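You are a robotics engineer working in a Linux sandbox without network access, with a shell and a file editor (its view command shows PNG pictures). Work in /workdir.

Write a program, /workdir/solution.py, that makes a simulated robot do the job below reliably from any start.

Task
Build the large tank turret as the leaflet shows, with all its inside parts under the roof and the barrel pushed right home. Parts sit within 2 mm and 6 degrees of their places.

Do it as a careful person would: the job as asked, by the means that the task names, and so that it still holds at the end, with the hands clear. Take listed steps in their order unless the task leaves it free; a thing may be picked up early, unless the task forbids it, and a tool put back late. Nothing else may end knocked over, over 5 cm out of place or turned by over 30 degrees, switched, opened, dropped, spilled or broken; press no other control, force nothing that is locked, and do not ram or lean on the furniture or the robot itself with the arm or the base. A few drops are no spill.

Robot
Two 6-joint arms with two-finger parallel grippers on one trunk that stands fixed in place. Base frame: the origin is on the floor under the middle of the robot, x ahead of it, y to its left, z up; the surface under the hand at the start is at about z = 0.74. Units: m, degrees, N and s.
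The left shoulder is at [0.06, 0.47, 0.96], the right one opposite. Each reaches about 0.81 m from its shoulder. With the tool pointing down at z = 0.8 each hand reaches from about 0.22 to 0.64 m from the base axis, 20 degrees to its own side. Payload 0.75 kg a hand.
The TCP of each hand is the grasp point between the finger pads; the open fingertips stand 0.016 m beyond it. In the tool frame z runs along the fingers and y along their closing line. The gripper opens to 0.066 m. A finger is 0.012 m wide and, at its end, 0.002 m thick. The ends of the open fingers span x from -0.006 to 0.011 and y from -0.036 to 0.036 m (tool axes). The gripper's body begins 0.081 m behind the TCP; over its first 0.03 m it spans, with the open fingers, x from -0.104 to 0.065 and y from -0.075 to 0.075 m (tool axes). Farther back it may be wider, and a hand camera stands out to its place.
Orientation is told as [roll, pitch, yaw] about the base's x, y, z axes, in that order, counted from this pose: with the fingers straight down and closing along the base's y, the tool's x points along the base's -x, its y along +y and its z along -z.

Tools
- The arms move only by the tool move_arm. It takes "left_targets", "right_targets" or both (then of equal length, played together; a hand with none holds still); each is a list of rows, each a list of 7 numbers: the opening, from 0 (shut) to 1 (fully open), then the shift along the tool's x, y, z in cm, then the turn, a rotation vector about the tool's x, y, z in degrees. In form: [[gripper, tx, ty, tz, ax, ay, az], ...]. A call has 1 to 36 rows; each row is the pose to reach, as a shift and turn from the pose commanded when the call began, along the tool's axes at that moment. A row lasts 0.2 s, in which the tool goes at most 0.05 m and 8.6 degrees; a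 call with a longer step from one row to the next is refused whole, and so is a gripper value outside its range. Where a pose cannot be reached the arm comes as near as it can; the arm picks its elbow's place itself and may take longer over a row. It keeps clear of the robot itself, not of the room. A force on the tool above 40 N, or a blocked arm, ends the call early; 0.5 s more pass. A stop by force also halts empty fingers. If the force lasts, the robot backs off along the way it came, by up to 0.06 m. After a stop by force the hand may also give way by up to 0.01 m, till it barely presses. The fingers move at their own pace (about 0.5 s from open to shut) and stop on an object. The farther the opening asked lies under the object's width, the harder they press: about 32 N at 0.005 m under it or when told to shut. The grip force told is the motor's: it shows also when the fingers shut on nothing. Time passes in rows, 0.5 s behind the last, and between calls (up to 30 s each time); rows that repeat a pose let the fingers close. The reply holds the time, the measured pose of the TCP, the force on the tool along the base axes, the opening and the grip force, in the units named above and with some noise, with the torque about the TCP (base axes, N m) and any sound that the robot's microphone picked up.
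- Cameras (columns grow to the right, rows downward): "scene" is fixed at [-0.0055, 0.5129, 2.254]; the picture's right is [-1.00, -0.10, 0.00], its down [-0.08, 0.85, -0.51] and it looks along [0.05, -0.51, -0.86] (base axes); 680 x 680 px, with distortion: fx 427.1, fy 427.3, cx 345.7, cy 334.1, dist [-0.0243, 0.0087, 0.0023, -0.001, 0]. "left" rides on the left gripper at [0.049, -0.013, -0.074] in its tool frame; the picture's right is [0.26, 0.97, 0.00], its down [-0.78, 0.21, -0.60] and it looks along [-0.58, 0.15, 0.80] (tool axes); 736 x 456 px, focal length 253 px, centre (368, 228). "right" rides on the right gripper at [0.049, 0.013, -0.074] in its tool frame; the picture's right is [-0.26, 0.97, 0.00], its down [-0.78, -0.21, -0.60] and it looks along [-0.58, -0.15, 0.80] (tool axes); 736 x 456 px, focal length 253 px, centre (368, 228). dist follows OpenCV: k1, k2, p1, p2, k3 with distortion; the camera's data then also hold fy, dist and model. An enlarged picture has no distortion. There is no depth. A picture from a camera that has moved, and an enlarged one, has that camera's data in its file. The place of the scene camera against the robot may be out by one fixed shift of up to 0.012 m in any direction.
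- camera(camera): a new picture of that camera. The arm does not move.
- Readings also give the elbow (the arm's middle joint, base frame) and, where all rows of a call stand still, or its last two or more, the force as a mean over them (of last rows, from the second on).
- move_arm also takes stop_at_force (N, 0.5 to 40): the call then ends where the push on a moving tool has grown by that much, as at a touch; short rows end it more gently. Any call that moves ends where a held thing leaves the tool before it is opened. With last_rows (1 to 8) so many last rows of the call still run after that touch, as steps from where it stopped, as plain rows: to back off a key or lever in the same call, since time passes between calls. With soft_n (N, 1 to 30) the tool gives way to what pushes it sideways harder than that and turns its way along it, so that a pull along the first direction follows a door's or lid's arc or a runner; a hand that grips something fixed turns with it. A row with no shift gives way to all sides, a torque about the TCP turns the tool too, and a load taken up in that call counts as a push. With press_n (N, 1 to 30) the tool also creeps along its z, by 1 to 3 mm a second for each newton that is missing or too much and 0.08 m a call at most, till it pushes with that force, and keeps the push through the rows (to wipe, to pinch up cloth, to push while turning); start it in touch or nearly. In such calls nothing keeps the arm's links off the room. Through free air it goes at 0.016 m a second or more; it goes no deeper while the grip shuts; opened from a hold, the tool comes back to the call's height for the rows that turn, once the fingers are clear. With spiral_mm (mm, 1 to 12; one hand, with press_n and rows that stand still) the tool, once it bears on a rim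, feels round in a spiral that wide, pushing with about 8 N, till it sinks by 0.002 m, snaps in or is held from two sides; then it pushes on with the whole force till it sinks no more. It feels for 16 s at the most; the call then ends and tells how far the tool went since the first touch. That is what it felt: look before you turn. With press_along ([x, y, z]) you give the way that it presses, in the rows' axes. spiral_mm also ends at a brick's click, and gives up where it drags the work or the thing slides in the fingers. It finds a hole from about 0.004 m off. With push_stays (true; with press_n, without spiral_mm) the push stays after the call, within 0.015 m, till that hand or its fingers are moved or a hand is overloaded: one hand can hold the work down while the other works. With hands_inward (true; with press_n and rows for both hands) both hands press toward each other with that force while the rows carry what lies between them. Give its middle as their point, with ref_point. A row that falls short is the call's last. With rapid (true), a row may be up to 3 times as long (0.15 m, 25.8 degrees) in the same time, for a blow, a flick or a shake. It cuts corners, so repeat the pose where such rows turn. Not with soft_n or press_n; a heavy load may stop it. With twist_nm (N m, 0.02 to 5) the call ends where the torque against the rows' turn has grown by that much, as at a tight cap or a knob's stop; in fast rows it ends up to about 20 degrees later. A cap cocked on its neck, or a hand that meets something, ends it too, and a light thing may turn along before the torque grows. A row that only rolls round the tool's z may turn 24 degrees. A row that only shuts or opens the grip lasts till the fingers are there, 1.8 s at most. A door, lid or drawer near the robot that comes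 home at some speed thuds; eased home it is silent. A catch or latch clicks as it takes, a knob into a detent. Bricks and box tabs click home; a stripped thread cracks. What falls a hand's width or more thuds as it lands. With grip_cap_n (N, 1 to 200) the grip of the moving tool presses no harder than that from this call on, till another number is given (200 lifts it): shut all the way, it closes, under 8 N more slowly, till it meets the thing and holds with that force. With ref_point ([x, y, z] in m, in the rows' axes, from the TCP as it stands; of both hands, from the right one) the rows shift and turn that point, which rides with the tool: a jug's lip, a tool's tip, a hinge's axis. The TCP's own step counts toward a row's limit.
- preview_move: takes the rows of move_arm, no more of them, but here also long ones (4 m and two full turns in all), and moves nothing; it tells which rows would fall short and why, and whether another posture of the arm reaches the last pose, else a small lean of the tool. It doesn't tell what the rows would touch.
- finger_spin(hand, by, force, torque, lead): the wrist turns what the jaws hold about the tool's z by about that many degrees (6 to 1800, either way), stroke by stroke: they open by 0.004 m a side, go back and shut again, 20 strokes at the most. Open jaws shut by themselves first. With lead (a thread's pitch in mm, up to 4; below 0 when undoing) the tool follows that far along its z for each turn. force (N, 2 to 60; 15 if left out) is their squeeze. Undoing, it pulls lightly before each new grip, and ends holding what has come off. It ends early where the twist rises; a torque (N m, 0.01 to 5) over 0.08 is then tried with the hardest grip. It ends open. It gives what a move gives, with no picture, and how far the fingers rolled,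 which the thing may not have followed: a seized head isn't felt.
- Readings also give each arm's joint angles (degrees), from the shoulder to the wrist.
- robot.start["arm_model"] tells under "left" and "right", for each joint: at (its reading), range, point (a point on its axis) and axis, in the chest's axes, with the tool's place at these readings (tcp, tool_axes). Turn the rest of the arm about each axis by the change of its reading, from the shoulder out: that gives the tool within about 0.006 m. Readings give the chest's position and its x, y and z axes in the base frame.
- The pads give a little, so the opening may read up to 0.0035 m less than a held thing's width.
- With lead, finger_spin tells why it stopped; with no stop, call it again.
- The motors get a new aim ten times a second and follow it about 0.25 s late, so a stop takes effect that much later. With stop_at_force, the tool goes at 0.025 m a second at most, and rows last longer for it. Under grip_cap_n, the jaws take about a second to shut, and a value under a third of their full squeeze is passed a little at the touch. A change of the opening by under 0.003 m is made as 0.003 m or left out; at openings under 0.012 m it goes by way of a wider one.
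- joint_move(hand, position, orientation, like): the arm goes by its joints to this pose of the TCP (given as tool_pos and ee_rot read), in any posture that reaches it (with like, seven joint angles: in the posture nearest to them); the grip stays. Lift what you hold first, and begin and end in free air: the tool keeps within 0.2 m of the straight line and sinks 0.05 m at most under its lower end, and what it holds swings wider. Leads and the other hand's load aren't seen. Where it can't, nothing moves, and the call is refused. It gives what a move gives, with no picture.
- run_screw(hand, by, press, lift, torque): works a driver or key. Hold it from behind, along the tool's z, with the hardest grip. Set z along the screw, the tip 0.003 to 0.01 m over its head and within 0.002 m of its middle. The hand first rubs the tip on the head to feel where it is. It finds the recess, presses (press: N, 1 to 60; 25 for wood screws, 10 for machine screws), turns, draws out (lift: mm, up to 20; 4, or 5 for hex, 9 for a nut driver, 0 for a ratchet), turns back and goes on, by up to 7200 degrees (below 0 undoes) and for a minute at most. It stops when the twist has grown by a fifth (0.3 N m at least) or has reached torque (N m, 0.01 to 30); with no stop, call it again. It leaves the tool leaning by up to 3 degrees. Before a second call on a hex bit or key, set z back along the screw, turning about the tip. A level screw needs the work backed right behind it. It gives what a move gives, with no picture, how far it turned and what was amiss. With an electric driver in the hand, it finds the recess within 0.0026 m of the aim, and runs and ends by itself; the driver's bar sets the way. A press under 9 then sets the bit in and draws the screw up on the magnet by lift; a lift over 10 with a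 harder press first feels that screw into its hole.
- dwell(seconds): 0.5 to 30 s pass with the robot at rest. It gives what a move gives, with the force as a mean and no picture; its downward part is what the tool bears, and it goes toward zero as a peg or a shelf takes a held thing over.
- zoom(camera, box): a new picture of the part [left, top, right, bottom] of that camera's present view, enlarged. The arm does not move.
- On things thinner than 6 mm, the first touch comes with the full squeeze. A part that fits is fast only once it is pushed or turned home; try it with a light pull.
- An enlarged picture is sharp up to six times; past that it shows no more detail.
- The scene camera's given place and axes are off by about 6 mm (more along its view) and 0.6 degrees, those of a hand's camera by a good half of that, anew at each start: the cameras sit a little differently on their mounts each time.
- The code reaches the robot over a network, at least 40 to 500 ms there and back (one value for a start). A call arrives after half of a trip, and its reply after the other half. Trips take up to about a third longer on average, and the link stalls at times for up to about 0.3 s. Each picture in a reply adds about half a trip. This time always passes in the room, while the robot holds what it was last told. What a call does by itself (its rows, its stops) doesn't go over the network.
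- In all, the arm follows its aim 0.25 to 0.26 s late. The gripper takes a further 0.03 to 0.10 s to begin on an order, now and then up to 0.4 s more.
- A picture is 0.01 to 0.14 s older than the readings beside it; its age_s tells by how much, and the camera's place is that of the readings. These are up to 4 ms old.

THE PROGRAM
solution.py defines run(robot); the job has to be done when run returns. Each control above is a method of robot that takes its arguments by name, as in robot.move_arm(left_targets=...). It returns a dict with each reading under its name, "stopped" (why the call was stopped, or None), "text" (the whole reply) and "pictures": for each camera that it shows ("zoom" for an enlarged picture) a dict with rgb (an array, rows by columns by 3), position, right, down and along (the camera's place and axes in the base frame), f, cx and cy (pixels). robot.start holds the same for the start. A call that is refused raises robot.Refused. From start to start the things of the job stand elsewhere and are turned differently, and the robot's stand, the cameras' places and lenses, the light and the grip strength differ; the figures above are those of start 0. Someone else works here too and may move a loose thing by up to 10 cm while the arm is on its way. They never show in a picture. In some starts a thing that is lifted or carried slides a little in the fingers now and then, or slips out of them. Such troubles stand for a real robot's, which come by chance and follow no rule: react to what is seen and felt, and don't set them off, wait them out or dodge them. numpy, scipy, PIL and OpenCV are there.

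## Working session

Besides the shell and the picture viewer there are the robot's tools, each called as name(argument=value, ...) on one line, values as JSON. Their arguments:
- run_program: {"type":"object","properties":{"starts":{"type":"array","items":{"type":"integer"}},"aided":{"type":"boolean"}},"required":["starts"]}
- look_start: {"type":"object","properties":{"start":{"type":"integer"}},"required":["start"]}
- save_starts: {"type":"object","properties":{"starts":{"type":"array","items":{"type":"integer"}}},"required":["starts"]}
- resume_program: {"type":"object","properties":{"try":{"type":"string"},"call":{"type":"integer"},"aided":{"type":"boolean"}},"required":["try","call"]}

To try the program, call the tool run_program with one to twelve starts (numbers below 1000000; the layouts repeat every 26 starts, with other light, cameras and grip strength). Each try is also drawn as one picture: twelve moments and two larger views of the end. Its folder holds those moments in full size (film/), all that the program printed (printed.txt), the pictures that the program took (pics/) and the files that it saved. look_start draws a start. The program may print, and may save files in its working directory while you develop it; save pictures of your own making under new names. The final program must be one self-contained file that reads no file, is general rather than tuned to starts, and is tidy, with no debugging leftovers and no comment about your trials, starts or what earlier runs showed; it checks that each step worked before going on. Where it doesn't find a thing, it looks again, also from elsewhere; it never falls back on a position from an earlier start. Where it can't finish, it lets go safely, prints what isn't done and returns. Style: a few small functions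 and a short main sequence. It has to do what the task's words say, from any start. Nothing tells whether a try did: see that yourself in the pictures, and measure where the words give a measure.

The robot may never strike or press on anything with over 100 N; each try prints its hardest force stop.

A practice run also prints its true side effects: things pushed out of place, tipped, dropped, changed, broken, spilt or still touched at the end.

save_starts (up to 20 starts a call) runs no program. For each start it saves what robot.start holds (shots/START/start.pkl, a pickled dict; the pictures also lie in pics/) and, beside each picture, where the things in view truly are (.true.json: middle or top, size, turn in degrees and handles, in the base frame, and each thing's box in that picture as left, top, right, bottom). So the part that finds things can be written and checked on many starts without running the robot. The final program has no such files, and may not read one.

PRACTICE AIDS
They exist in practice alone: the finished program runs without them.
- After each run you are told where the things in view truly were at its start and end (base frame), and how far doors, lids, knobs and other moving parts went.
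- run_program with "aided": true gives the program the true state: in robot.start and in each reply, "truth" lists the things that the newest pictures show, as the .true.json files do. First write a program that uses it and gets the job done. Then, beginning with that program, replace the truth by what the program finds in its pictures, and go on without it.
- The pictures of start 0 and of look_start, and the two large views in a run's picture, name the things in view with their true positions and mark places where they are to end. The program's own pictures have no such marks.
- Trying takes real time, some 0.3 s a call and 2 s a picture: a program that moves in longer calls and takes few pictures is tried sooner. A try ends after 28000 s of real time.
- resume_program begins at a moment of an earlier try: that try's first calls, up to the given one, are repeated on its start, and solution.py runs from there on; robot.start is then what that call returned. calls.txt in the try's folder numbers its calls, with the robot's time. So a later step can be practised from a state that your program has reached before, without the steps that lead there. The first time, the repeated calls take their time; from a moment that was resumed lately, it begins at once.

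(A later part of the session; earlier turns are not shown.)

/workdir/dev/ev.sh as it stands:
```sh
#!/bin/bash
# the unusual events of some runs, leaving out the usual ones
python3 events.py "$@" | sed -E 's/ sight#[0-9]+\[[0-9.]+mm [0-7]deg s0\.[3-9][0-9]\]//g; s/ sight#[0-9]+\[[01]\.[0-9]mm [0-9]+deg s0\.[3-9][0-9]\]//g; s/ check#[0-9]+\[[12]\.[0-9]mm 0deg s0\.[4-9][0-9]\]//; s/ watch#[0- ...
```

run_program(starts=[121,152,114,178,123,124,125,127,128,129], aided=true)

```text
start 121: the program ran to its end; ended at 1295 s after 588 calls; force stops 0; side effects: none; picture: runs/046_start121/film.png
truly, at the start (base frame, m): model breech middle [0.365, 0.144, 0.766], turned -111.0 degrees; model radio middle [0.41, 0.374, 0.761], turned 3.0 degrees; stowage rack middle [0.365, 0.059, 0.763], turned 77.0 degrees; round turret seat middle [0.326, 0.0, 0.753], turned 11.0 degrees; round turret seat middle [0.357, 0.381, 0.761], turned 0.0 degrees; turret roof middle [0.573, 0.305, 0.76], turned -78.0 degrees; turret cupola middle [0.532, -0.315, 0.759], turned -25.0 degrees; wide cupola hatch middle [0.424, -0.438, 0.75], turned 14.0 degrees; small roof hatch middle [0.325, -0.259, 0.754], turned -58.0 degrees; turret mantlet middle [0.483, -0.098, 0.763], turned 155.0 degrees; model barrel middle [0.373, -0.163, 0.764], turned -90.0 degrees; turret project board middle [0.485, 0.0, 0.752], turned -90.0 degrees; large turret shell middle [0.54, 0.049, 0.773], turned -90.0 degrees
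truly, at the end (base frame, m): turret roof middle [0.394, 0.229, 0.804], turned -110.0 degrees; turret cupola middle [0.42, 0.222, 0.81], turned -170.0 degrees; wide cupola hatch middle [0.419, 0.222, 0.825], turned 115.0 degrees; small roof hatch middle [0.366, 0.233, 0.808], turned -110.0 degrees; turret mantlet middle [0.357, 0.126, 0.775], turned -110.0 degrees; model barrel middle [0.319, 0.023, 0.768], turned -110.0 degrees; large turret shell middle [0.392, 0.225, 0.773], turned -110.0 degrees
[] 143

start 152: the program ran to its end; ended at 1648 s after 755 calls; force stops 0; side effects: none; picture: runs/046_start152/film.png
truly, at the start (base frame, m): model breech middle [0.686, 0.232, 0.751], turned 69.0 degrees; model radio middle [0.336, 0.296, 0.761], turned -9.0 degrees; stowage rack middle [0.448, 0.146, 0.763], turned -131.0 degrees; round turret seat middle [0.448, -0.109, 0.761], turned -89.0 degrees; round turret seat middle [0.325, 0.12, 0.753], turned -165.0 degrees; turret roof middle [0.478, 0.329, 0.76], turned 52.0 degrees; turret cupola middle [0.519, -0.362, 0.759], turned 48.0 degrees; wide cupola hatch middle [0.491, -0.272, 0.758], turned -167.0 degrees; small roof hatch middle [0.581, -0.166, 0.757], turned 13.0 degrees; turret mantlet middle [0.499, -0.174, 0.763], turned 37.0 degrees; model barrel middle [0.396, -0.161, 0.754], turned -92.0 degrees; large turret shell middle [0.54, -0.001, 0.773], turned -90.0 degrees; turret project board middle [0.485, -0.05, 0.752], turned -90.0 degrees
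truly, at the end (base frame, m): turret roof middle [0.397, 0.154, 0.804], turned -110.0 degrees; turret cupola middle [0.422, 0.146, 0.81], turned 8.0 degrees; wide cupola hatch middle [0.422, 0.146, 0.825], turned 168.0 degrees; small roof hatch middle [0.369, 0.158, 0.808], turned 71.0 degrees; turret mantlet middle [0.359, 0.051, 0.775], turned -110.0 degrees; model barrel middle [0.32, -0.051, 0.769], turned -111.0 degrees; large turret shell middle [0.395, 0.15, 0.773], turned -110.0 degrees
[] 156

start 114: the program ran to its end; ended at 1536 s after 657 calls; force stops 0; side effects: none; picture: runs/046_start114/film.png
truly, at the start (base frame, m): model breech middle [0.55, 0.25, 0.766], turned -17.0 degrees; model radio middle [0.383, 0.256, 0.761], turned 171.0 degrees; stowage rack middle [0.382, -0.132, 0.763], turned 47.0 degrees; round turret seat middle [0.358, 0.422, 0.761], turned -107.0 degrees; round turret seat middle [0.263, 0.337, 0.75], turned -96.0 degrees; turret roof middle [0.534, 0.398, 0.76], turned -105.0 degrees; turret cupola middle [0.424, -0.209, 0.759], turned 96.0 degrees; wide cupola hatch middle [0.407, -0.328, 0.758], turned -8.0 degrees; small roof hatch middle [0.276, -0.274, 0.754], turned -155.0 degrees; turret mantlet middle [0.339, -0.278, 0.763], turned 142.0 degrees; model barrel middle [0.323, -0.113, 0.764], turned -90.0 degrees; turret project board middle [0.435, 0.05, 0.752], turned -90.0 degrees; large turret shell middle [0.49, 0.099, 0.773], turned -90.0 degrees; turret leaflet middle [0.738, 0.062, 0.873], turned -96.0 degrees
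truly, at the end (base frame, m): turret roof middle [0.361, 0.226, 0.804], turned -98.0 degrees; turret cupola middle [0.388, 0.224, 0.81], turned -38.0 degrees; wide cupola hatch middle [0.388, 0.224, 0.825], turned -88.0 degrees; small roof hatch middle [0.333, 0.224, 0.808], turned -101.0 degrees; turret mantlet middle [0.346, 0.117, 0.775], turned -98.0 degrees; model barrel middle [0.33, 0.009, 0.768], turned -99.0 degrees; large turret shell middle [0.361, 0.221, 0.773], turned -98.0 degrees; duster middle [0.531, -0.612, 0.756], its own corners [[0.473, -0.676, 0.741], [0.433, -0.604, 0.743], [0.618, -0.593, 0.741], [0.597, -0.681, 0.741]], 27% lying open; turret project board middle [0.435, 0.051, 0.752], turned -90.0 degrees
the rack is no longer where it was
[] 150

start 178: the program ran to its end; ended at 1747 s after 686 calls; force stops 0; side effects: none; picture: runs/046_start178/film.png
truly, at the start (base frame, m): model breech middle [0.686, 0.232, 0.751], turned 69.0 degrees; model radio middle [0.336, 0.296, 0.761], turned -9.0 degrees; stowage rack middle [0.448, 0.146, 0.763], turned -131.0 degrees; round turret seat middle [0.448, -0.109, 0.761], turned -89.0 degrees; round turret seat middle [0.325, 0.12, 0.753], turned -165.0 degrees; turret roof middle [0.478, 0.329, 0.76], turned 52.0 degrees; turret cupola middle [0.519, -0.362, 0.759], turned 48.0 degrees; wide cupola hatch middle [0.491, -0.272, 0.758], turned -167.0 degrees; small roof hatch middle [0.581, -0.166, 0.757], turned 13.0 degrees; turret mantlet middle [0.499, -0.174, 0.763], turned 37.0 degrees; model barrel middle [0.396, -0.16, 0.754], turned -92.0 degrees; turret project board middle [0.485, -0.05, 0.752], turned -90.0 degrees; large turret shell middle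 [0.54, -0.001, 0.773], turned -90.0 degrees
truly, at the end (base frame, m): turret roof middle [0.396, 0.155, 0.804], turned -110.0 degrees; turret cupola middle [0.422, 0.147, 0.81], turned -49.0 degrees; wide cupola hatch middle [0.421, 0.147, 0.825], turned 173.0 degrees; small roof hatch middle [0.367, 0.159, 0.808], turned -110.0 degrees; turret mantlet middle [0.358, 0.052, 0.775], turned -110.0 degrees; model barrel middle [0.32, -0.051, 0.769], turned -110.0 degrees; large turret shell middle [0.394, 0.151, 0.773], turned -110.0 degrees
[] 153

start 123: the program ran to its end; ended at 1340 s after 636 calls; force stops 0; side effects: none; picture: runs/046_start123/film.png
truly, at the start (base frame, m): model breech middle [0.525, 0.317, 0.766], turned -164.0 degrees; model radio middle [0.399, 0.359, 0.761], turned 140.0 degrees; stowage rack middle [0.37, 0.222, 0.759], turned 4.0 degrees; round turret seat middle [0.466, 0.27, 0.761], turned -5.0 degrees; round turret seat middle [0.44, 0.091, 0.761], turned -65.0 degrees; turret roof middle [0.662, 0.453, 0.758], turned -25.0 degrees; turret cupola middle [0.526, -0.31, 0.756], turned 98.0 degrees; wide cupola hatch middle [0.474, -0.23, 0.758], turned -44.0 degrees; small roof hatch middle [0.547, -0.118, 0.757], turned -56.0 degrees; turret mantlet middle [0.587, -0.036, 0.763], turned -28.0 degrees; model barrel middle [0.347, -0.021, 0.746], turned -103.0 degrees; turret project board middle [0.535, 0.1, 0.752], turned -90.0 degrees; large turret shell middle [0.59, 0.149, 0.773], turned -90.0 degrees
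truly, at the end (base frame, m): turret roof middle [0.457, 0.23, 0.804], turned -119.0 degrees; turret cupola middle [0.481, 0.218, 0.81], turned 61.0 degrees; wide cupola hatch middle [0.481, 0.218, 0.825], turned -69.0 degrees; small roof hatch middle [0.43, 0.238, 0.808], turned -119.0 degrees; turret mantlet middle [0.403, 0.134, 0.775], turned -119.0 degrees; model barrel middle [0.349, 0.039, 0.769], turned -119.0 degrees; large turret shell middle [0.454, 0.226, 0.773], turned -119.0 degrees
[] 142

start 124: the program ran to its end; ended at 1714 s after 677 calls; force stops 0; side effects: none; picture: runs/046_start124/film.png
truly, at the start (base frame, m): model breech middle [0.344, 0.175, 0.766], turned -3.0 degrees; model radio middle [0.321, 0.311, 0.758], turned 29.0 degrees; stowage rack middle [0.428, -0.025, 0.763], turned -123.0 degrees; round turret seat middle [0.414, 0.328, 0.761], turned -7.0 degrees; round turret seat middle [0.58, -0.159, 0.761], turned -95.0 degrees; turret roof middle [0.564, 0.295, 0.76], turned 65.0 degrees; turret cupola middle [0.455, -0.368, 0.759], turned -56.0 degrees; wide cupola hatch middle [0.539, -0.326, 0.758], turned 74.0 degrees; small roof hatch middle [0.327, -0.218, 0.754], turned -105.0 degrees; turret mantlet middle [0.446, -0.154, 0.763], turned -88.0 degrees; model barrel middle [0.373, -0.213, 0.764], turned -90.0 degrees; turret project board middle [0.485, -0.05, 0.752], turned -90.0 degrees; large turret shell middle [0.54, -0.001, 0.773], turned -90.0 degrees
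truly, at the end (base frame, m): turret roof middle [0.395, 0.22, 0.804], turned -110.0 degrees; turret cupola middle [0.42, 0.212, 0.81], turned 10.0 degrees; wide cupola hatch middle [0.42, 0.212, 0.825], turned 44.0 degrees; small roof hatch middle [0.367, 0.224, 0.808], turned 70.0 degrees; turret mantlet middle [0.357, 0.117, 0.775], turned -110.0 degrees; model barrel middle [0.319, 0.014, 0.769], turned -110.0 degrees; large turret shell middle [0.393, 0.215, 0.773], turned -110.0 degrees
[] 162

start 125: the program ran to its end; ended at 1272 s after 577 calls; force stops 0; side effects: none; picture: runs/046_start125/film.png
truly, at the start (base frame, m): model breech middle [0.313, 0.28, 0.766], turned 45.0 degrees; model radio middle [0.349, 0.339, 0.761], turned 5.0 degrees; stowage rack middle [0.366, -0.008, 0.763], turned -95.0 degrees; round turret seat middle [0.398, 0.379, 0.761], turned -126.0 degrees; round turret seat middle [0.291, -0.076, 0.761], turned -84.0 degrees; turret roof middle [0.526, 0.346, 0.76], turned -72.0 degrees; turret cupola middle [0.475, -0.232, 0.759], turned -98.0 degrees; wide cupola hatch middle [0.448, -0.373, 0.758], turned -178.0 degrees; small roof hatch middle [0.276, -0.233, 0.754], turned 143.0 degrees; turret mantlet middle [0.473, -0.114, 0.763], turned 3.0 degrees; model barrel middle [0.323, -0.163, 0.764], turned -90.0 degrees; turret project board middle [0.435, 0.0, 0.752], turned -90.0 degrees; large turret shell middle [0.49, 0.049, 0.773], turned -90.0 degrees
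truly, at the end (base frame, m): turret roof middle [0.395, 0.218, 0.804], turned -110.0 degrees; turret cupola middle [0.42, 0.211, 0.81], turned -114.0 degrees; wide cupola hatch middle [0.42, 0.211, 0.825], turned -166.0 degrees; small roof hatch middle [0.367, 0.222, 0.808], turned -110.0 degrees; turret mantlet middle [0.357, 0.115, 0.775], turned -110.0 degrees; model barrel middle [0.319, 0.013, 0.769], turned -110.0 degrees; large turret shell middle [0.393, 0.214, 0.773], turned -110.0 degrees; duster middle [0.531, -0.662, 0.756], its own corners [[0.473, -0.726, 0.741], [0.433, -0.654, 0.743], [0.617, -0.644, 0.741], [0.597, -0.731, 0.741]], 27% lying open
[] 149

start 127: the program ran to its end; ended at 1379 s after 630 calls; force stops 0; side effects: none; picture: runs/046_start127/film.png
truly, at the start (base frame, m): model breech middle [0.36, 0.285, 0.766], turned 87.0 degrees; model radio middle [0.321, 0.149, 0.757], turned -5.0 degrees; stowage rack middle [0.347, 0.07, 0.763], turned 0.0 degrees; round turret seat middle [0.577, -0.177, 0.761], turned -37.0 degrees; round turret seat middle [0.441, -0.007, 0.761], turned -10.0 degrees; turret roof middle [0.51, 0.272, 0.76], turned -69.0 degrees; turret cupola middle [0.551, -0.307, 0.759], turned -146.0 degrees; wide cupola hatch middle [0.469, -0.445, 0.758], turned -77.0 degrees; small roof hatch middle [0.327, -0.364, 0.754], turned 46.0 degrees; turret mantlet middle [0.428, -0.071, 0.763], turned 101.0 degrees; model barrel middle [0.373, -0.213, 0.764], turned -90.0 degrees; large turret shell middle [0.54, -0.001, 0.773], turned -90.0 degrees; turret project board middle [0.485, -0.05, 0.752], turned -90.0 degrees
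truly, at the end (base frame, m): turret roof middle [0.392, 0.145, 0.804], turned -109.0 degrees; turret cupola middle [0.419, 0.138, 0.81], turned 131.0 degrees; wide cupola hatch middle [0.418, 0.138, 0.825], turned -124.0 degrees; small roof hatch middle [0.364, 0.148, 0.808], turned -108.0 degrees; turret mantlet middle [0.357, 0.041, 0.775], turned -109.0 degrees; model barrel middle [0.321, -0.062, 0.769], turned -109.0 degrees; large turret shell middle [0.391, 0.14, 0.773], turned -109.0 degrees
[] 141

start 128: the program ran to its end; ended at 1613 s after 682 calls; force stops 0; side effects: none; picture: runs/046_start128/film.png
truly, at the start (base frame, m): model breech middle [0.312, 0.155, 0.758], turned 93.0 degrees; model radio middle [0.375, 0.161, 0.761], turned -19.0 degrees; stowage rack middle [0.425, 0.27, 0.763], turned -154.0 degrees; round turret seat middle [0.535, -0.087, 0.761], turned -109.0 degrees; round turret seat middle [0.418, 0.373, 0.761], turned -70.0 degrees; turret roof middle [0.552, 0.255, 0.76], turned 2.0 degrees; turret cupola middle [0.458, -0.418, 0.755], turned 178.0 degrees; wide cupola hatch middle [0.472, -0.283, 0.758], turned -178.0 degrees; small roof hatch middle [0.344, -0.384, 0.757], turned 126.0 degrees; turret mantlet middle [0.535, -0.218, 0.763], turned 170.0 degrees; model barrel middle [0.373, -0.163, 0.764], turned -90.0 degrees; turret project board middle [0.485, 0.0, 0.752], turned -90.0 degrees; large turret shell middle [0.54, 0.049, 0.773], turned -90.0 degrees
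truly, at the end (base frame, m): turret roof middle [0.394, 0.216, 0.804], turned -101.0 degrees; turret cupola middle [0.421, 0.213, 0.81], turned -161.0 degrees; wide cupola hatch middle [0.421, 0.213, 0.825], turned -101.0 degrees; small roof hatch middle [0.366, 0.215, 0.808], turned -101.0 degrees; turret mantlet middle [0.374, 0.108, 0.775], turned -101.0 degrees; model barrel middle [0.353, 0.0, 0.768], turned -101.0 degrees; large turret shell middle [0.393, 0.211, 0.773], turned -101.0 degrees
the right arm was stopped: stopped in row 7 (right hand): the held thing left the tool; the commanded pose is now the measured one
[] 167

start 129: the program ran to its end; ended at 1436 s after 634 calls; force stops 0; side effects: none; picture: runs/046_start129/film.png
truly, at the start (base frame, m): model breech middle [0.278, 0.308, 0.766], turned 11.0 degrees; model radio middle [0.293, 0.094, 0.761], turned 4.0 degrees; stowage rack middle [0.506, -0.158, 0.763], turned -121.0 degrees; round turret seat middle [0.262, 0.228, 0.75], turned -89.0 degrees; round turret seat middle [0.364, 0.087, 0.761], turned 51.0 degrees; turret roof middle [0.47, 0.397, 0.76], turned -114.0 degrees; turret cupola middle [0.401, -0.32, 0.759], turned 123.0 degrees; wide cupola hatch middle [0.366, -0.209, 0.758], turned -179.0 degrees; small roof hatch middle [0.277, -0.3, 0.754], turned 116.0 degrees; turret mantlet middle [0.412, -0.122, 0.763], turned -176.0 degrees; model barrel middle [0.323, -0.113, 0.764], turned -90.0 degrees; large turret shell middle [0.49, 0.099, 0.773], turned -90.0 degrees; turret project board middle [0.435, 0.05, 0.752], turned -90.0 degrees; turret leaflet middle [0.752, 0.086, 0.873], turned -103.0 degrees
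truly, at the end (base frame, m): turret roof middle [0.385, 0.22, 0.804], turned -100.0 degrees; turret cupola middle [0.411, 0.217, 0.81], turned -40.0 degrees; wide cupola hatch middle [0.411, 0.216, 0.825], turned -62.0 degrees; small roof hatch middle [0.356, 0.219, 0.808], turned 81.0 degrees; turret mantlet middle [0.366, 0.112, 0.775], turned -100.0 degrees; model barrel middle [0.348, 0.004, 0.768], turned -100.0 degrees; large turret shell middle [0.384, 0.215, 0.773], turned -100.0 degrees; duster middle [0.531, -0.612, 0.756], its own corners [[0.473, -0.676, 0.741], [0.433, -0.604, 0.743], [0.618, -0.593, 0.741], [0.597, -0.681, 0.741]], 27% lying open; turret project board middle [0.435, 0.051, 0.752], turned -90.0 degrees
[] 155
```

```bash
cd /workdir/dev; python3 judge.py ../runs/046_* | grep -v "\. \. \. \. \. \. \. \. \. \. \.$"; ./ev.sh ../runs/046_* 2>&1 | tail -60; cat final.sh
```

```text
046_start125 . . . . . . . . cupol [1 -1 0] y-4 t0 . .
046_start114: site3 P(radio) P(shell)
  rack@105: P P pick#35[34.5mm 169deg s0.05] !!#35 the rack is no longer where it was!! Pw I-0.1 
  seat@226: P P sight#65[3.2mm 0deg s0.18] I0.1 
  small hatch@428: P P pick#96[4.8mm 1deg s0.74]w I-0.2 
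046_start121: site3 P(rack) P(breech) P(shell)
046_start123: site12 P(rack) P(seat) P(breech) P(shell)
046_start124: search#23(seat>seat 0.30) search#26(seat>seat 0.07) search#27(seat>seat 0.14) search#28(seat>seat 0.08) site3 P(breech) P(shell) sight#48[8.2mm 1deg s0.29]
046_start125: site0 P(breech) P(shell)
  mantlet@243: P P pick#60[5.0mm 26deg s0.48] P pick#61[4.4mm 25deg s0.38] P I0.1 
  cupola@392: P pick#81[0.6mm 6deg s0.68] P I0.7 
046_start127: site9 P(rack) P(radio) sight#30[0.1mm 0deg s0.11] P(shell)
  radio@164: Pwwww I2.4 ww I2.0 
  roof@364: P I0.4  watch#74[5mm s0.32]
  cupola@447: P P I-0.2  check#90[1.7mm 0deg s0.39]
046_start128: site9 P(rack) P(radio) P(breech) P(shell) sight#36[5.6mm 5deg s0.27]
  barrel@559: P !!#105 the right arm was stopped: stopped in row 7 (right hand): the held thing le!! P 17/-0 13/-0 9/-0 4/-0 1/-0 -1/-0 -1/3 -1/6 -1/9 watch#127[5mm s0.41]
046_start129: search#24(rack>rack 0.30) search#25(rack>rack 0.30) site3 P(seat) P(shell)
  radio@156: P pick#42[2.1mm 13deg s0.70]w I-0.5 
  seat@185: P P pick#50[4.3mm 0deg s0.50] sight#51[5.1mm 0deg s0.22] I0.6 
  barrel@558: P watch#105[5mm s0.35] watch#106[5mm s0.46] watch#107[5mm s0.33] watch#108[5mm s0.48] 18/0 15/0 10/0 7/0 4/0 -1/0 -1/3 -1/5 -1/8 -1/9 watch#109[8mm s0.32]
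046_start152: site9 P(rack) P(seat) P(shell)
  breech@292: P P pick#61[7.4mm 6deg s0.66] P Pwwww I1.5 
046_start178: search#25(radio>radio 0.15) site9 P(rack) P(seat) P(shell)
  roof@424: Pww I0.3  watch#83[5mm s0.40]
  barrel@613: P 18/-0 13/-0 8/-0 6/-0 1/-0 -1/0 -2/3 -1/7 -2/10 watch#114[7mm s0.39]
#!/bin/bash
# builds the tidy solution.py
cd /workdir; cat src/*.py | grep -v "^ *note(" > solution.py; python3 -c "import solution" && wc -l solution.py; rm -rf __pycache__; grep -n "note(" solution.py
```

```bash
cd /workdir; wc -l src/*.py; cat src/g_main.py
```

```text
  157 src/a_geom.py
  212 src/b_shapes.py
  285 src/c_vision.py
  207 src/d_arm.py
  161 src/e_scene.py
  112 src/e_scene2.py
  449 src/f_bench.py
   14 src/g_main.py
 1597 total


def run(robot):
    bench = Bench(robot)
    to_do = bench.parts[1:]
    with contextlib.suppress(Trouble):
        bench.persist(bench.begin)
        bench.persist(bench.set_up_shell)
        while to_do:
            bench.persist(bench.build_in, to_do[0])
            to_do.pop(0)
    with contextlib.suppress(Trouble):
        bench.persist(bench.let_go)
    print('not built in: ' + ', '.join(part.name for part in to_do) if to_do else 'the turret is built')
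```

```bash
cd /workdir; dev/final.sh; grep -n '.\{121,\}' solution.py; sed -n 1,370p solution.py
```

```text
1580 solution.py
"""Builds the large tank turret of the leaflet with two arms and their hand cameras.

Lengths are in millimetres, angles in degrees, and poses are 4 x 4 matrices in the base frame.
"""
import contextlib
import copy
import itertools

import cv2
import numpy as np
from scipy.ndimage import maximum_filter1d
from scipy.optimize import least_squares
from scipy.spatial.transform import Rotation

# ---------------------------------------------------------------- poses and meshes

X, Y, Z = np.eye(3)
inv = np.linalg.inv
norm = np.linalg.norm


class Trouble(Exception):
    """A step did not work out."""


def best(found):
    """Of some (thing, score) pairs, the one with the highest score."""
    return max(found, key=lambda pair: pair[1])


def leading(found, count):
    """Of some (thing, score) pairs, the things with the highest scores."""
    return [thing for thing, _ in sorted(found, key=lambda pair: -pair[1])[:count]]


def unit(v):
    return v / np.maximum(norm(v, axis=-1, keepdims=True), 1e-9)


def bearing(v):
    return np.degrees(np.arctan2(v[1], v[0]))


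def pose(axes=np.eye(3), place=(0, 0, 0)):
    T = np.eye(4)
    T[:3, :3], T[:3, 3] = axes, place
    return T


def shift(x=0, y=0, z=0):
    return pose(place=(x, y, z))


def turn(axis, degrees=1):
    return pose(Rotation.from_rotvec(np.multiply(axis, degrees), degrees=True).as_matrix())


def motion(x):
    """The pose with rotation vector x[:3] and shift x[3:]."""
    return shift(*x[3:]) @ turn(x[:3])


def upright(up):
    """The least turn that makes a direction point up."""
    return pose(Rotation.align_vectors([Z], [up])[0].as_matrix())


def rotation_vector(T):
    return Rotation.from_matrix(T[:3, :3]).as_rotvec(degrees=True)


def apply(T, points):
    return points @ T[:3, :3].T + T[:3, 3]


def apply_each(poses, points):
    """Points carried by each of a stack of poses, in single precision to save memory."""
    carried = points.astype('f4', copy=False) @ np.swapaxes(poses[:, :3, :3], 1, 2).astype('f4')
    carried += poses[:, None, :3, 3].astype('f4')
    return carried


def lathe(profile, paint, at=np.eye(4), sides=24):
    """A turned body; its (radius, height) profile runs outward, upward and inward."""
    a = np.radians(np.arange(sides) * 360 / sides)
    return apply(at, np.array([np.c_[r * np.cos(a), r * np.sin(a), np.full(sides, z)] for r, z in profile])), paint


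def prism(outline, profile, paint):
    """A body over a convex outline; its profile holds (outset, height), with outset None for the middle."""
    outline = np.array(outline, float)
    after = unit(np.roll(outline, -1, 0) - outline) @ [[0, -1], [1, 0]]
    before = np.roll(after, 1, 0)
    mitre = (after + before) / (1 + (after * before).sum(1))[:, None]
    rings = [0 * outline + outline.mean(0) if d is None else outline + d * mitre for d, _ in profile]
    return np.array([np.c_[ring, np.full(len(ring), z)] for ring, (_, z) in zip(rings, profile)]), paint


def oblong(x0, x1, y0, y1):
    return [(x0, y0), (x1, y0), (x1, y1), (x0, y1)]


def box(x0, x1, y0, y1, z0, z1, paint, at=np.eye(4)):
    rings, _ = prism(oblong(x0, x1, y0, y1), [(None, z0), (0, z0), (0, z1), (None, z1)], paint)
    return apply(at, rings), paint


class Mesh:
    """Painted four-cornered faces and the edges between them, made of bodies given as stacks of rings."""

    def __init__(self, *bodies):
        self.bodies, faces, paints, edges, sides = bodies, [], [], [], []
        for rings, paint in bodies:
            ahead = np.roll(rings, -1, 1)
            bands, n = len(rings) - 1, rings.shape[1]
            index = len(paints) + np.arange(bands * n).reshape(bands, n)
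            faces.append(np.stack([rings[:-1], ahead[:-1], ahead[1:], rings[1:]], 2).reshape(-1, 4, 3))
            paints += list(np.repeat(np.broadcast_to(paint, bands), n))
            for end, axis in ((ahead[:-1], 0), (rings[1:], 1)):
                edges.append(np.stack([rings[:-1], end], 2).reshape(-1, 2, 3))
                sides.append(np.c_[index.ravel(), np.roll(index, 1, axis).ravel()])
        self.faces, self.paints = np.concatenate(faces), np.array(paints)
        self.edges, self.sides = np.concatenate(edges), np.concatenate(sides)
        self.normals = unit(np.cross(self.faces[:, 2] - self.faces[:, 0], self.faces[:, 3] - self.faces[:, 1]))
        a, b = self.sides.T
        self.marked = ((self.normals[a] * self.normals[b]).sum(1) < .8) | (self.paints[a] != self.paints[b])
        self.corners = np.unique(self.faces.reshape(-1, 3).round(2), axis=0)
        self.middle = (self.corners.min(0) + self.corners.max(0)) / 2
        self.radius = norm(self.corners - self.middle, axis=1).max()

    def points(self, step):
        """The corners, and points about a step apart along the long edges."""
        long = self.edges[norm(self.edges[:, 1] - self.edges[:, 0], axis=1) > step]
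        points = np.concatenate([self.corners] + [np.linspace(a, b, int(norm(b - a) / step) + 2) for a, b in long])
        return points[np.unique((3 * points / step).round(), axis=0, return_index=True)[1]]

    def joined(self, other, T):
        return Mesh(*self.bodies, *[(apply(T, rings), paint) for rings, paint in other.bodies])


def first_hit(faces, rays):
    """Depth and index of the face that each ray from the origin meets first; index -1 for none."""
    normals = np.cross(faces[:, 2] - faces[:, 0], faces[:, 3] - faces[:, 1])
    offsets = (normals * faces[:, 0]).sum(1)
    front = np.flatnonzero(offsets < 0)
    walls = np.cross(faces[front], np.roll(faces[front], -1, 1)).astype('f4')
    rays = rays.astype('f4')
    inside = np.ones((len(rays), len(front)), bool)
    for k in range(4):
        inside &= rays @ walls[:, k].T <= 1e-4
    ray, face = np.nonzero(inside)
    face = front[face]
    reach = offsets[face] / np.minimum((rays[ray] * normals[face]).sum(1), -1e-9)
    order = np.argsort(-reach)
    depth, index = np.full(len(rays), np.inf), np.full(len(rays), -1)
    depth[ray[order]], index[ray[order]] = reach[order], face[order]
    return depth, index


# ---------------------------------------------------------------- the kit, the board and the hand

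GREEN, BROWN, BRASS, RED, BLACK, GREY, WHITE, STEEL, WOOD, BLUE, ANY = range(11)
ALONG_X, ALONG_Y, DOWN = turn(Y, 90), turn(X, -90), turn(Y, 180)
TABLE, BOARD_TOP, BOARD_HALF, GRID = 740, 748, np.array([150, 400]), 50
RIM = [(87.5, 25.1), (78.5, 38.5), (61.5, 50.2), (34.8, 59.4), (-1.1, 61.5), (-31.8, 55.4), (-59.2, 47.2),
       (-78.6, 36.5), (-87.5, 19.1)]
RIM += [(x, -y) for x, y in RIM[::-1]]
LARGE = 60
RACK_AT, RADIO_AT, BREECH_AT, PEGS_AT = (-54.3, 0), (28, 36.4), (41.4, 0), [(-14, 30), (-14, -30)]
CUPOLA_AT, HATCH_AT = (-2.2, 27.1), (5.8, -27.9)
BORE = shift(126.5, 0, 26.5) @ ALONG_X


def rod(radius, z0, z1, paint, at=np.eye(4), sides=12):
    return lathe([(0, z0), (radius, z0), (radius, z1), (0, z1)], paint, at, sides)


def frame(x, y, a, b):
    profile = [(.3, 4), (2.1, 4), (2.1, 10.5), (1.8, 10.5), (.3, 8.5), (.3, 4)]
    return prism(oblong(x - a, x + a, y - b, y + b), profile, GREY)


def ring(at, inner, outer):
    return lathe([(inner, 3), (outer, 3), (outer, 6.3), (inner + 1, 6.3), (inner, 5), (inner, 3)], GREEN, shift(*at))


SHELL = Mesh(
    prism(RIM, [(None, 0), (2.4, 0), (5.6, 10), (4.7, 20), (2.4, 35), (0, 50), (-3.3, 50), (1.4, 20), (-3.7, 4),
                (None, 4)], [GREEN] * 6 + [WHITE] * 3),
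    frame(*RACK_AT, 13, 28), frame(*RADIO_AT, 15, 8), frame(*BREECH_AT, 20, 10),
    *[lathe([(0, 4), (3, 4), (3, 14.7), (1.8, 16), (0, 16)], GREY, shift(*at), 12) for at in PEGS_AT],
    box(88, 94.5, -24, 24, 0, 46.5, GREEN), box(94.5, 103, -24, 24, 0, 7.5, GREEN),
    *[box(94.5, 100.5, y, y + 3.7, 7.5, 39, GREEN) for y in (-24, 20.3)],
    *[box(100.5, 103, y, y + 11, 7.5, 39, GREEN) for y in (-24, 13)])
ROOF = Mesh(
    prism(RIM, [(None, -6), (-5.2, -6), (-3.2, 0), (0, 0), (0, 3), (None, 3)], [GREY] * 2 + [GREEN] * 3),
    ring(CUPOLA_AT, 18.3, 23), ring(HATCH_AT, 13.3, 17.3),
    *[lathe([(0, 3), (11, 3), (11, 13.5), (10, 15.3), (6, 17.1), (0, 17.7)], GREEN, shift(x), 16)
      for x in (-46.2, -69.3)],
    *[rod(4.5, 3, 6.4, GREEN, shift(53.2, y)) for y in (-24, 24)])
RADIO = Mesh(
    box(-15, 15, -8, 8, 0, 27, GREY), box(-12, 12, -5, 5, 27, 27.1, WHITE),
    *[rod(2.4, 27.1, 27.4, RED, shift(x), 8) for x in (-7.5, 0, 7.5)])
RACK = Mesh(
    box(-13, 13, -28, 28, 0, 10, WHITE), *[box(-12.9, 12.9, y - 1.5, y + 1.5, 10, 30, WHITE) for y in (-18, 18)],
    *[rod(4, -28, 28, [ANY, BRASS, ANY], shift(x, 0, z) @ ALONG_Y) for x in (-8.6, 0, 8.6) for z in (15, 24)])
SEAT = Mesh(
    lathe([(0, 10), (3, 10), (3, 1.5), (4.5, 0), (8, 0), (8, 14), (9.2, 14), (11, 15.8), (11, 24.2), (9.2, 26),
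           (0, 26)], [GREY] * 5 + [BROWN] * 5))
BREECH = Mesh(
    box(-20, 20, -10, 10, 0, 21.7, GREY), box(-33.6, -5, -12, 12, 12.6, 37, STEEL),
    box(-26.5, -12, -7, 7, 37, 37.1, GREY), rod(8, -5, 38, GREY, shift(z=28) @ ALONG_X, 24))
CUPOLA = Mesh(
    lathe([(15, -6), (16.8, -6), (18, -4.7), (18, 0), (23, 0), (23, 16), (16.3, 16), (15, 14.7), (15, -6)],
          [GREY] * 3 + [GREEN] * 4 + [ANY], sides=30),
    *[box(22, 23.4, -4, 4, 9, 11, BLACK, turn(Z, a)) for a in range(0, 360, 60)])
WIDE_HATCH = Mesh(
    lathe([(0, -6), (13.5, -6), (14.7, -4.7), (14.7, 0), (21, 0), (21, 2), (6.5, 3.6), (6.5, 13.5), (5, 15), (0, 15)],
          [GREY] * 3 + [GREEN] * 6))
SMALL_HATCH = Mesh(
    lathe([(0, -6), (11.8, -6), (13, -4.7), (13, 0), (17.1, 0), (17.1, 1.8), (16.8, 2.6), (16, 3), (0, 3)],
          [GREY] * 3 + [GREEN] * 5),
    box(-9, 9, -2.4, 2.4, 3, 12.6, GREY))
MANTLET = Mesh(
    box(0, 5, -20, 20, 0, 38, GREEN),
    lathe([(0, 5), (11, 5), (11, 31.5), (6.3, 31.5), (4.65, 30), (4.65, 7), (0, 7)], GREEN, shift(z=19) @ ALONG_X))
BARREL = Mesh(
    lathe([(0, -25), (3.3, -25), (4.5, -23.8), (4.5, 0), (6.6, 0), (4.3, 205), (4.8, 205), (4.8, 212), (0, 212)],
          [STEEL] * 3 + [GREEN] * 5, sides=16))
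BARREL_ROOT = Mesh(lathe([(0, -25), (4.5, -25), (4.5, 0), (6.6, 0), (6, 50)], [STEEL] * 2 + [GREEN] * 2, sides=16))
SITE = Mesh(  # the room that the turret needs while it is built
    *[prism(RIM, [(None, 0), (d, 0), (d, 50), (None, 50)], GREEN) for d in (14, 0, -15)],
    box(80, 138, -32, 32, 0, 50, GREEN))
FINGERTIP, FULL_OPEN = 16.5, 66
FINGER = [(-55, -32, 29, 6.5, 25), (-42, -25, 25, 6, 25), (-26, -16.7, 16.8, 4, 19.3), (FINGERTIP, -1.4, 8.4, 0, 1.9)]


def fingers(opening, sections=FINGER):
    """Both fingers in the tool frame, from sections (z, back, front, inner face, outer face)."""
    bodies = []
    for side in (1, -1):
        rings = [np.c_[oblong(x0, x1, *sorted(side * (opening / 2 + np.array([y0, y1])))), [z] * 4]
                 for z, x0, x1, y0, y1 in sections]
        bodies.append((np.array([0 * rings[0] + rings[0].mean(0), *rings, 0 * rings[0] + rings[-1].mean(0)]), BLACK))
    return Mesh(*bodies)


FINGER_POINTS = fingers(.2).points(5)
BODY_POINTS = Mesh(box(-108, 69, -79, 79, -110, -77, BLACK), box(-36, 78, -40, 40, -77, -57, BLACK),
                   box(-36, 33, -79, 79, -77, -55, BLACK)).points(16)


def hand_points(openings):
    """Points of the hand in the tool frame, for each of some openings."""
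    spread = np.r_[np.sign(FINGER_POINTS * Y), 0 * BODY_POINTS] / 2
    return np.r_[FINGER_POINTS, BODY_POINTS] + np.multiply.outer(np.minimum(openings, FULL_OPEN), spread)


# Fixed on the board, in its frame, as (x0, x1, y0, y1, height).
FITTINGS = [(-24, -11, 29, 69, 9), (121, 134, 29, 69, 9), (35, 75, 144, 158, 9), (35, 75, -62, -48, 9),  # the cradle
            (-66, -14, -131, -114, 14), (-49, -30, -151, -137, 14),  # the mantlet's stand
            *[(x0, x1, y, y + 16, z) for y in (-103, -239)  # the barrel's notched rests
              for x0, x1, z in ((-125, -120, 18), (-120, -104, 10.5), (-104, -99, 18))],
            (-149, -131, 214, 378, 0)]  # the label
BOARD = Mesh(box(-150, 150, -400, 400, -8, 0, BLUE), *[box(*sides, -1, z, WOOD) for *sides, z in FITTINGS])
LEAFLET = Mesh(*[box(165 + z / 2.75, 400, -240, 195, 0, z + 30, WHITE) for z in range(40, 265, 30)])  # room left for it
TRUNK = Mesh(box(0, 175, -700, 700, 0, 850, BLACK))  # room left for the plate that the arms stand on, in the base frame
LEANS, ROUND = (0, 8, -8, 16, -16, 25, -25, 34, -34, 43, -43, 52, -52), range(0, 360, 20)
FLIPS = LEANS + tuple(sign * a for a in (65, 90, 102, 115, 135, 180) for sign in (1, -1))


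def grips(width, at, past, headings=(0, 180), leans=LEANS, cost=0):
    """Tool poses that hold a part round the origin of `at`, with the fingertips that far past it."""
    return [(at @ turn(Z, heading) @ turn(Y, -lean) @ DOWN @ shift(-3.5, 0, past - FINGERTIP), width, cost)
            for heading in headings for lean in leans]


def wall_grips(a, b):
    """Grips on the shell's wall between two of its corners; they cost more where the shell would swing in them."""
    at = shift(*(a + b) / 2) @ turn(Z, bearing(a - b))
    return grips(6, at @ turn(X, 9), 10, cost=abs(at[:3, 0] @ at[:3, 3]) / 12)


def closes_freely(points, grip, width):
    """Whether the fingers come down to that width without meeting any of a part's points."""
    x, y, z = apply(inv(grip), points).T
    back, front, inner = (np.interp(z, np.array(FINGER)[:, 0], edge) for edge in np.array(FINGER)[:, 1:4].T)
    between_pads = (z < FINGERTIP + .3) & (x > back - 1.2) & (x < front + 1.2)
    return not (between_pads & (np.abs(y) > width / 2 + inner + 1.2)).any()


class Part:
    """A thing of the kit: its place in the turret, how it may lie and be held, and where it is now.

    `turns` counts the ways round that it fits, `sink` is how deep it goes in, and `ups` are the directions that
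    may point up when it lies at rest."""

    def __init__(self, name, mesh, colours, place, turns, sink, ups, holds):
        self.name, self.mesh, self.colours, self.turns, self.sink = name, mesh, colours, turns, sink
        self.places = np.array([place @ turn(Z, a) for a in np.arange(0, 360, 360 / turns)])
        self.rests = [upright(up) for up in unit(np.array(ups, float))]
        fine = mesh.points(2)
        holds = [hold for hold in holds if mesh.radius > LARGE or closes_freely(fine, *hold[:2])]
        self.grips, self.widths, self.costs = map(np.array, zip(*holds))
        self.points, self.pose, self.fell_from = mesh.points(6), None, None
        self.leeway = 0  # how much of the safety margins a grip may use up; it grows when no grip is left

    def shun(self, k):
        """Makes a grip that has failed, and those like it, dearer."""
        self.costs = self.costs + 3 / (1 + np.array([gap(grip, self.grips[k], 30) for grip in self.grips]) / 10)

    def heading(self, T):
        return bearing((T @ inv(self.rests[0]))[:3, 0])

    def is_upright(self, T, cosine):
        return T[..., 2, :3] @ self.rests[0][2, :3] > cosine

    def unspun(self, T, was):
        """A fitted pose, for a round part without the spin about its axis, which no picture shows."""
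        return T @ turn(Z, -rotation_vector(inv(was) @ T)[2]) if self.turns > 6 else T

    def laid_flat(self, T):
        """The pose in which the part would lie on level ground that is nearest to a given one."""
        alike = T @ inv(self.places[0]) @ self.places
        ups = np.array([(P @ inv(rest))[:3, 2] for P in alike for rest in self.rests])
        middle = shift(*apply(T, self.mesh.middle))
        return middle @ upright(ups[ups[:, 2].argmax()]) @ inv(middle) @ T


def kit():
    """The parts in the leaflet's order."""
    return [
        Part('shell', SHELL, [GREEN, WHITE], np.eye(4), 1, 0, [Z],
             [g for a, b in zip(RIM[2:15], RIM[3:16]) for g in wall_grips(np.r_[a, 40], np.r_[b, 40])]),
        Part('rack', RACK, [BRASS, WHITE], shift(*RACK_AT, 4), 2, 6.5, [Z, X, Y, -Z],
             grips(25.5, shift(z=25), 4.5, (90, 270)) + grips(56, shift(z=20), 5, leans=FLIPS, cost=2)),
        Part('radio', RADIO, [GREY, RED, WHITE], shift(*RADIO_AT, 4), 2, 6.5, [Z, Y, X, -Z],
             grips(16, shift(z=21), 3.5, leans=FLIPS) + grips(30, shift(z=21), 3.5, (90, 270), FLIPS)),
        *[Part('seat', SEAT, [BROWN, GREY], shift(*at, 4), 18, 12, [Z, (1, 0, .19), (1, 0, -1.1), -Z],
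               grips(22, shift(z=20), 5, ROUND, FLIPS)
               + grips(26, shift(z=13) @ turn(X, 90), 4, [0], range(0, 360, 20), cost=6)) for at in PEGS_AT],
        Part('breech', BREECH, [BLACK, GREY, WHITE], shift(*BREECH_AT, 4), 1, 6.5, [Z, Y, -Y, -Z],
             grips(24, shift(-12, 0, 29), 7)
             + [g for a in (90, -90) for g in grips(37, shift(-12, 0, 18.5) @ turn(X, a), 5)]
             + grips(40, shift(z=4), 3, (90, 270), [sign * a for a in range(95, 150, 10) for sign in (1, -1)], cost=3)
             + [g for a in range(-130, 131, 20)
                for g in grips(16, shift(28, 0, 28) @ turn(X, a), 4, leans=LEANS[:9], cost=2)]),
        Part('mantlet', MANTLET, [GREEN], shift(95, 0, 7.5), 1, 32, [(-.285, 0, 1), X, Z, (-.33, 1, 0), (-.33, -1, 0)],
             grips(22, shift(21, 0, 19), 6, leans=FLIPS)
             + [g for a in (-90, -45, -20, 20, 45, 90)
                for g in grips(22, shift(21, 0, 19) @ turn(X, a), 6, leans=LEANS[:7], cost=2)]
             + grips(40, shift(2.5, 0, 30), 5, leans=FLIPS, cost=3)
             + [g for y in (-14, 14) for g in grips(5, shift(2.5, y, 33), 4, (90, 270), cost=3)]),
        Part('roof', ROOF, [GREEN], shift(z=50), 1, 6, [Z],
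             grips(24.5, shift(2.2, -2.7, 3) @ turn(Z, 8.3), 6, leans=LEANS[:9])
             + grips(22, shift(-46.2, 0, 10), 5.5, (0, 30, 150, 180, 210, 330), cost=4)),
        Part('small hatch', SMALL_HATCH, [GREEN], shift(*HATCH_AT, 56.4), 2, 6, [Z, (1, 0, -1.3), (0, 1, -1.5)],
             grips(5, shift(z=9), 4) + grips(18, shift(z=9), 4, (90, 270), cost=.5)
             + grips(5, shift(z=10.5), 3.5, cost=1) + grips(34, shift(z=1), 3, range(0, 360, 30), FLIPS, cost=2)),
        Part('cupola', CUPOLA, [GREEN], shift(*CUPOLA_AT, 56.5), 6, 6, [Z, X, -Z],
             [g for lean in FLIPS  # leaning ahead shows the slots
              for g in grips(46, shift(z=9), 6, range(0, 360, 15), [lean], cost=2 * (lean < 0))]),
        Part('wide hatch', WIDE_HATCH, [GREEN], shift(*CUPOLA_AT, 72.6), 18, 6, [Z, (1, 0, -1.3)],
             grips(13, shift(z=10), 4.5, ROUND) + grips(13, shift(z=11.5), 4, ROUND, cost=1)
             + grips(42, shift(z=1), 3, (0, 180), FLIPS[7:], cost=2)),
        Part('barrel', BARREL, [GREEN], BORE, 36, 25, [(-1, 0, -.01)],
             [g for z, heading, cost in ((45, 180, 0), (58, 180, 3), (90, 180, 20), (45, 0, 20))
              for a in range(-30, 31, 10)  # at heading 180 the hand's camera sees the spigot
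              for g in grips(13.2 - z / 50, shift(z=z) @ turn(Z, a) @ turn(Y, -90), 4, [heading], LEANS[:11], cost)])]
```

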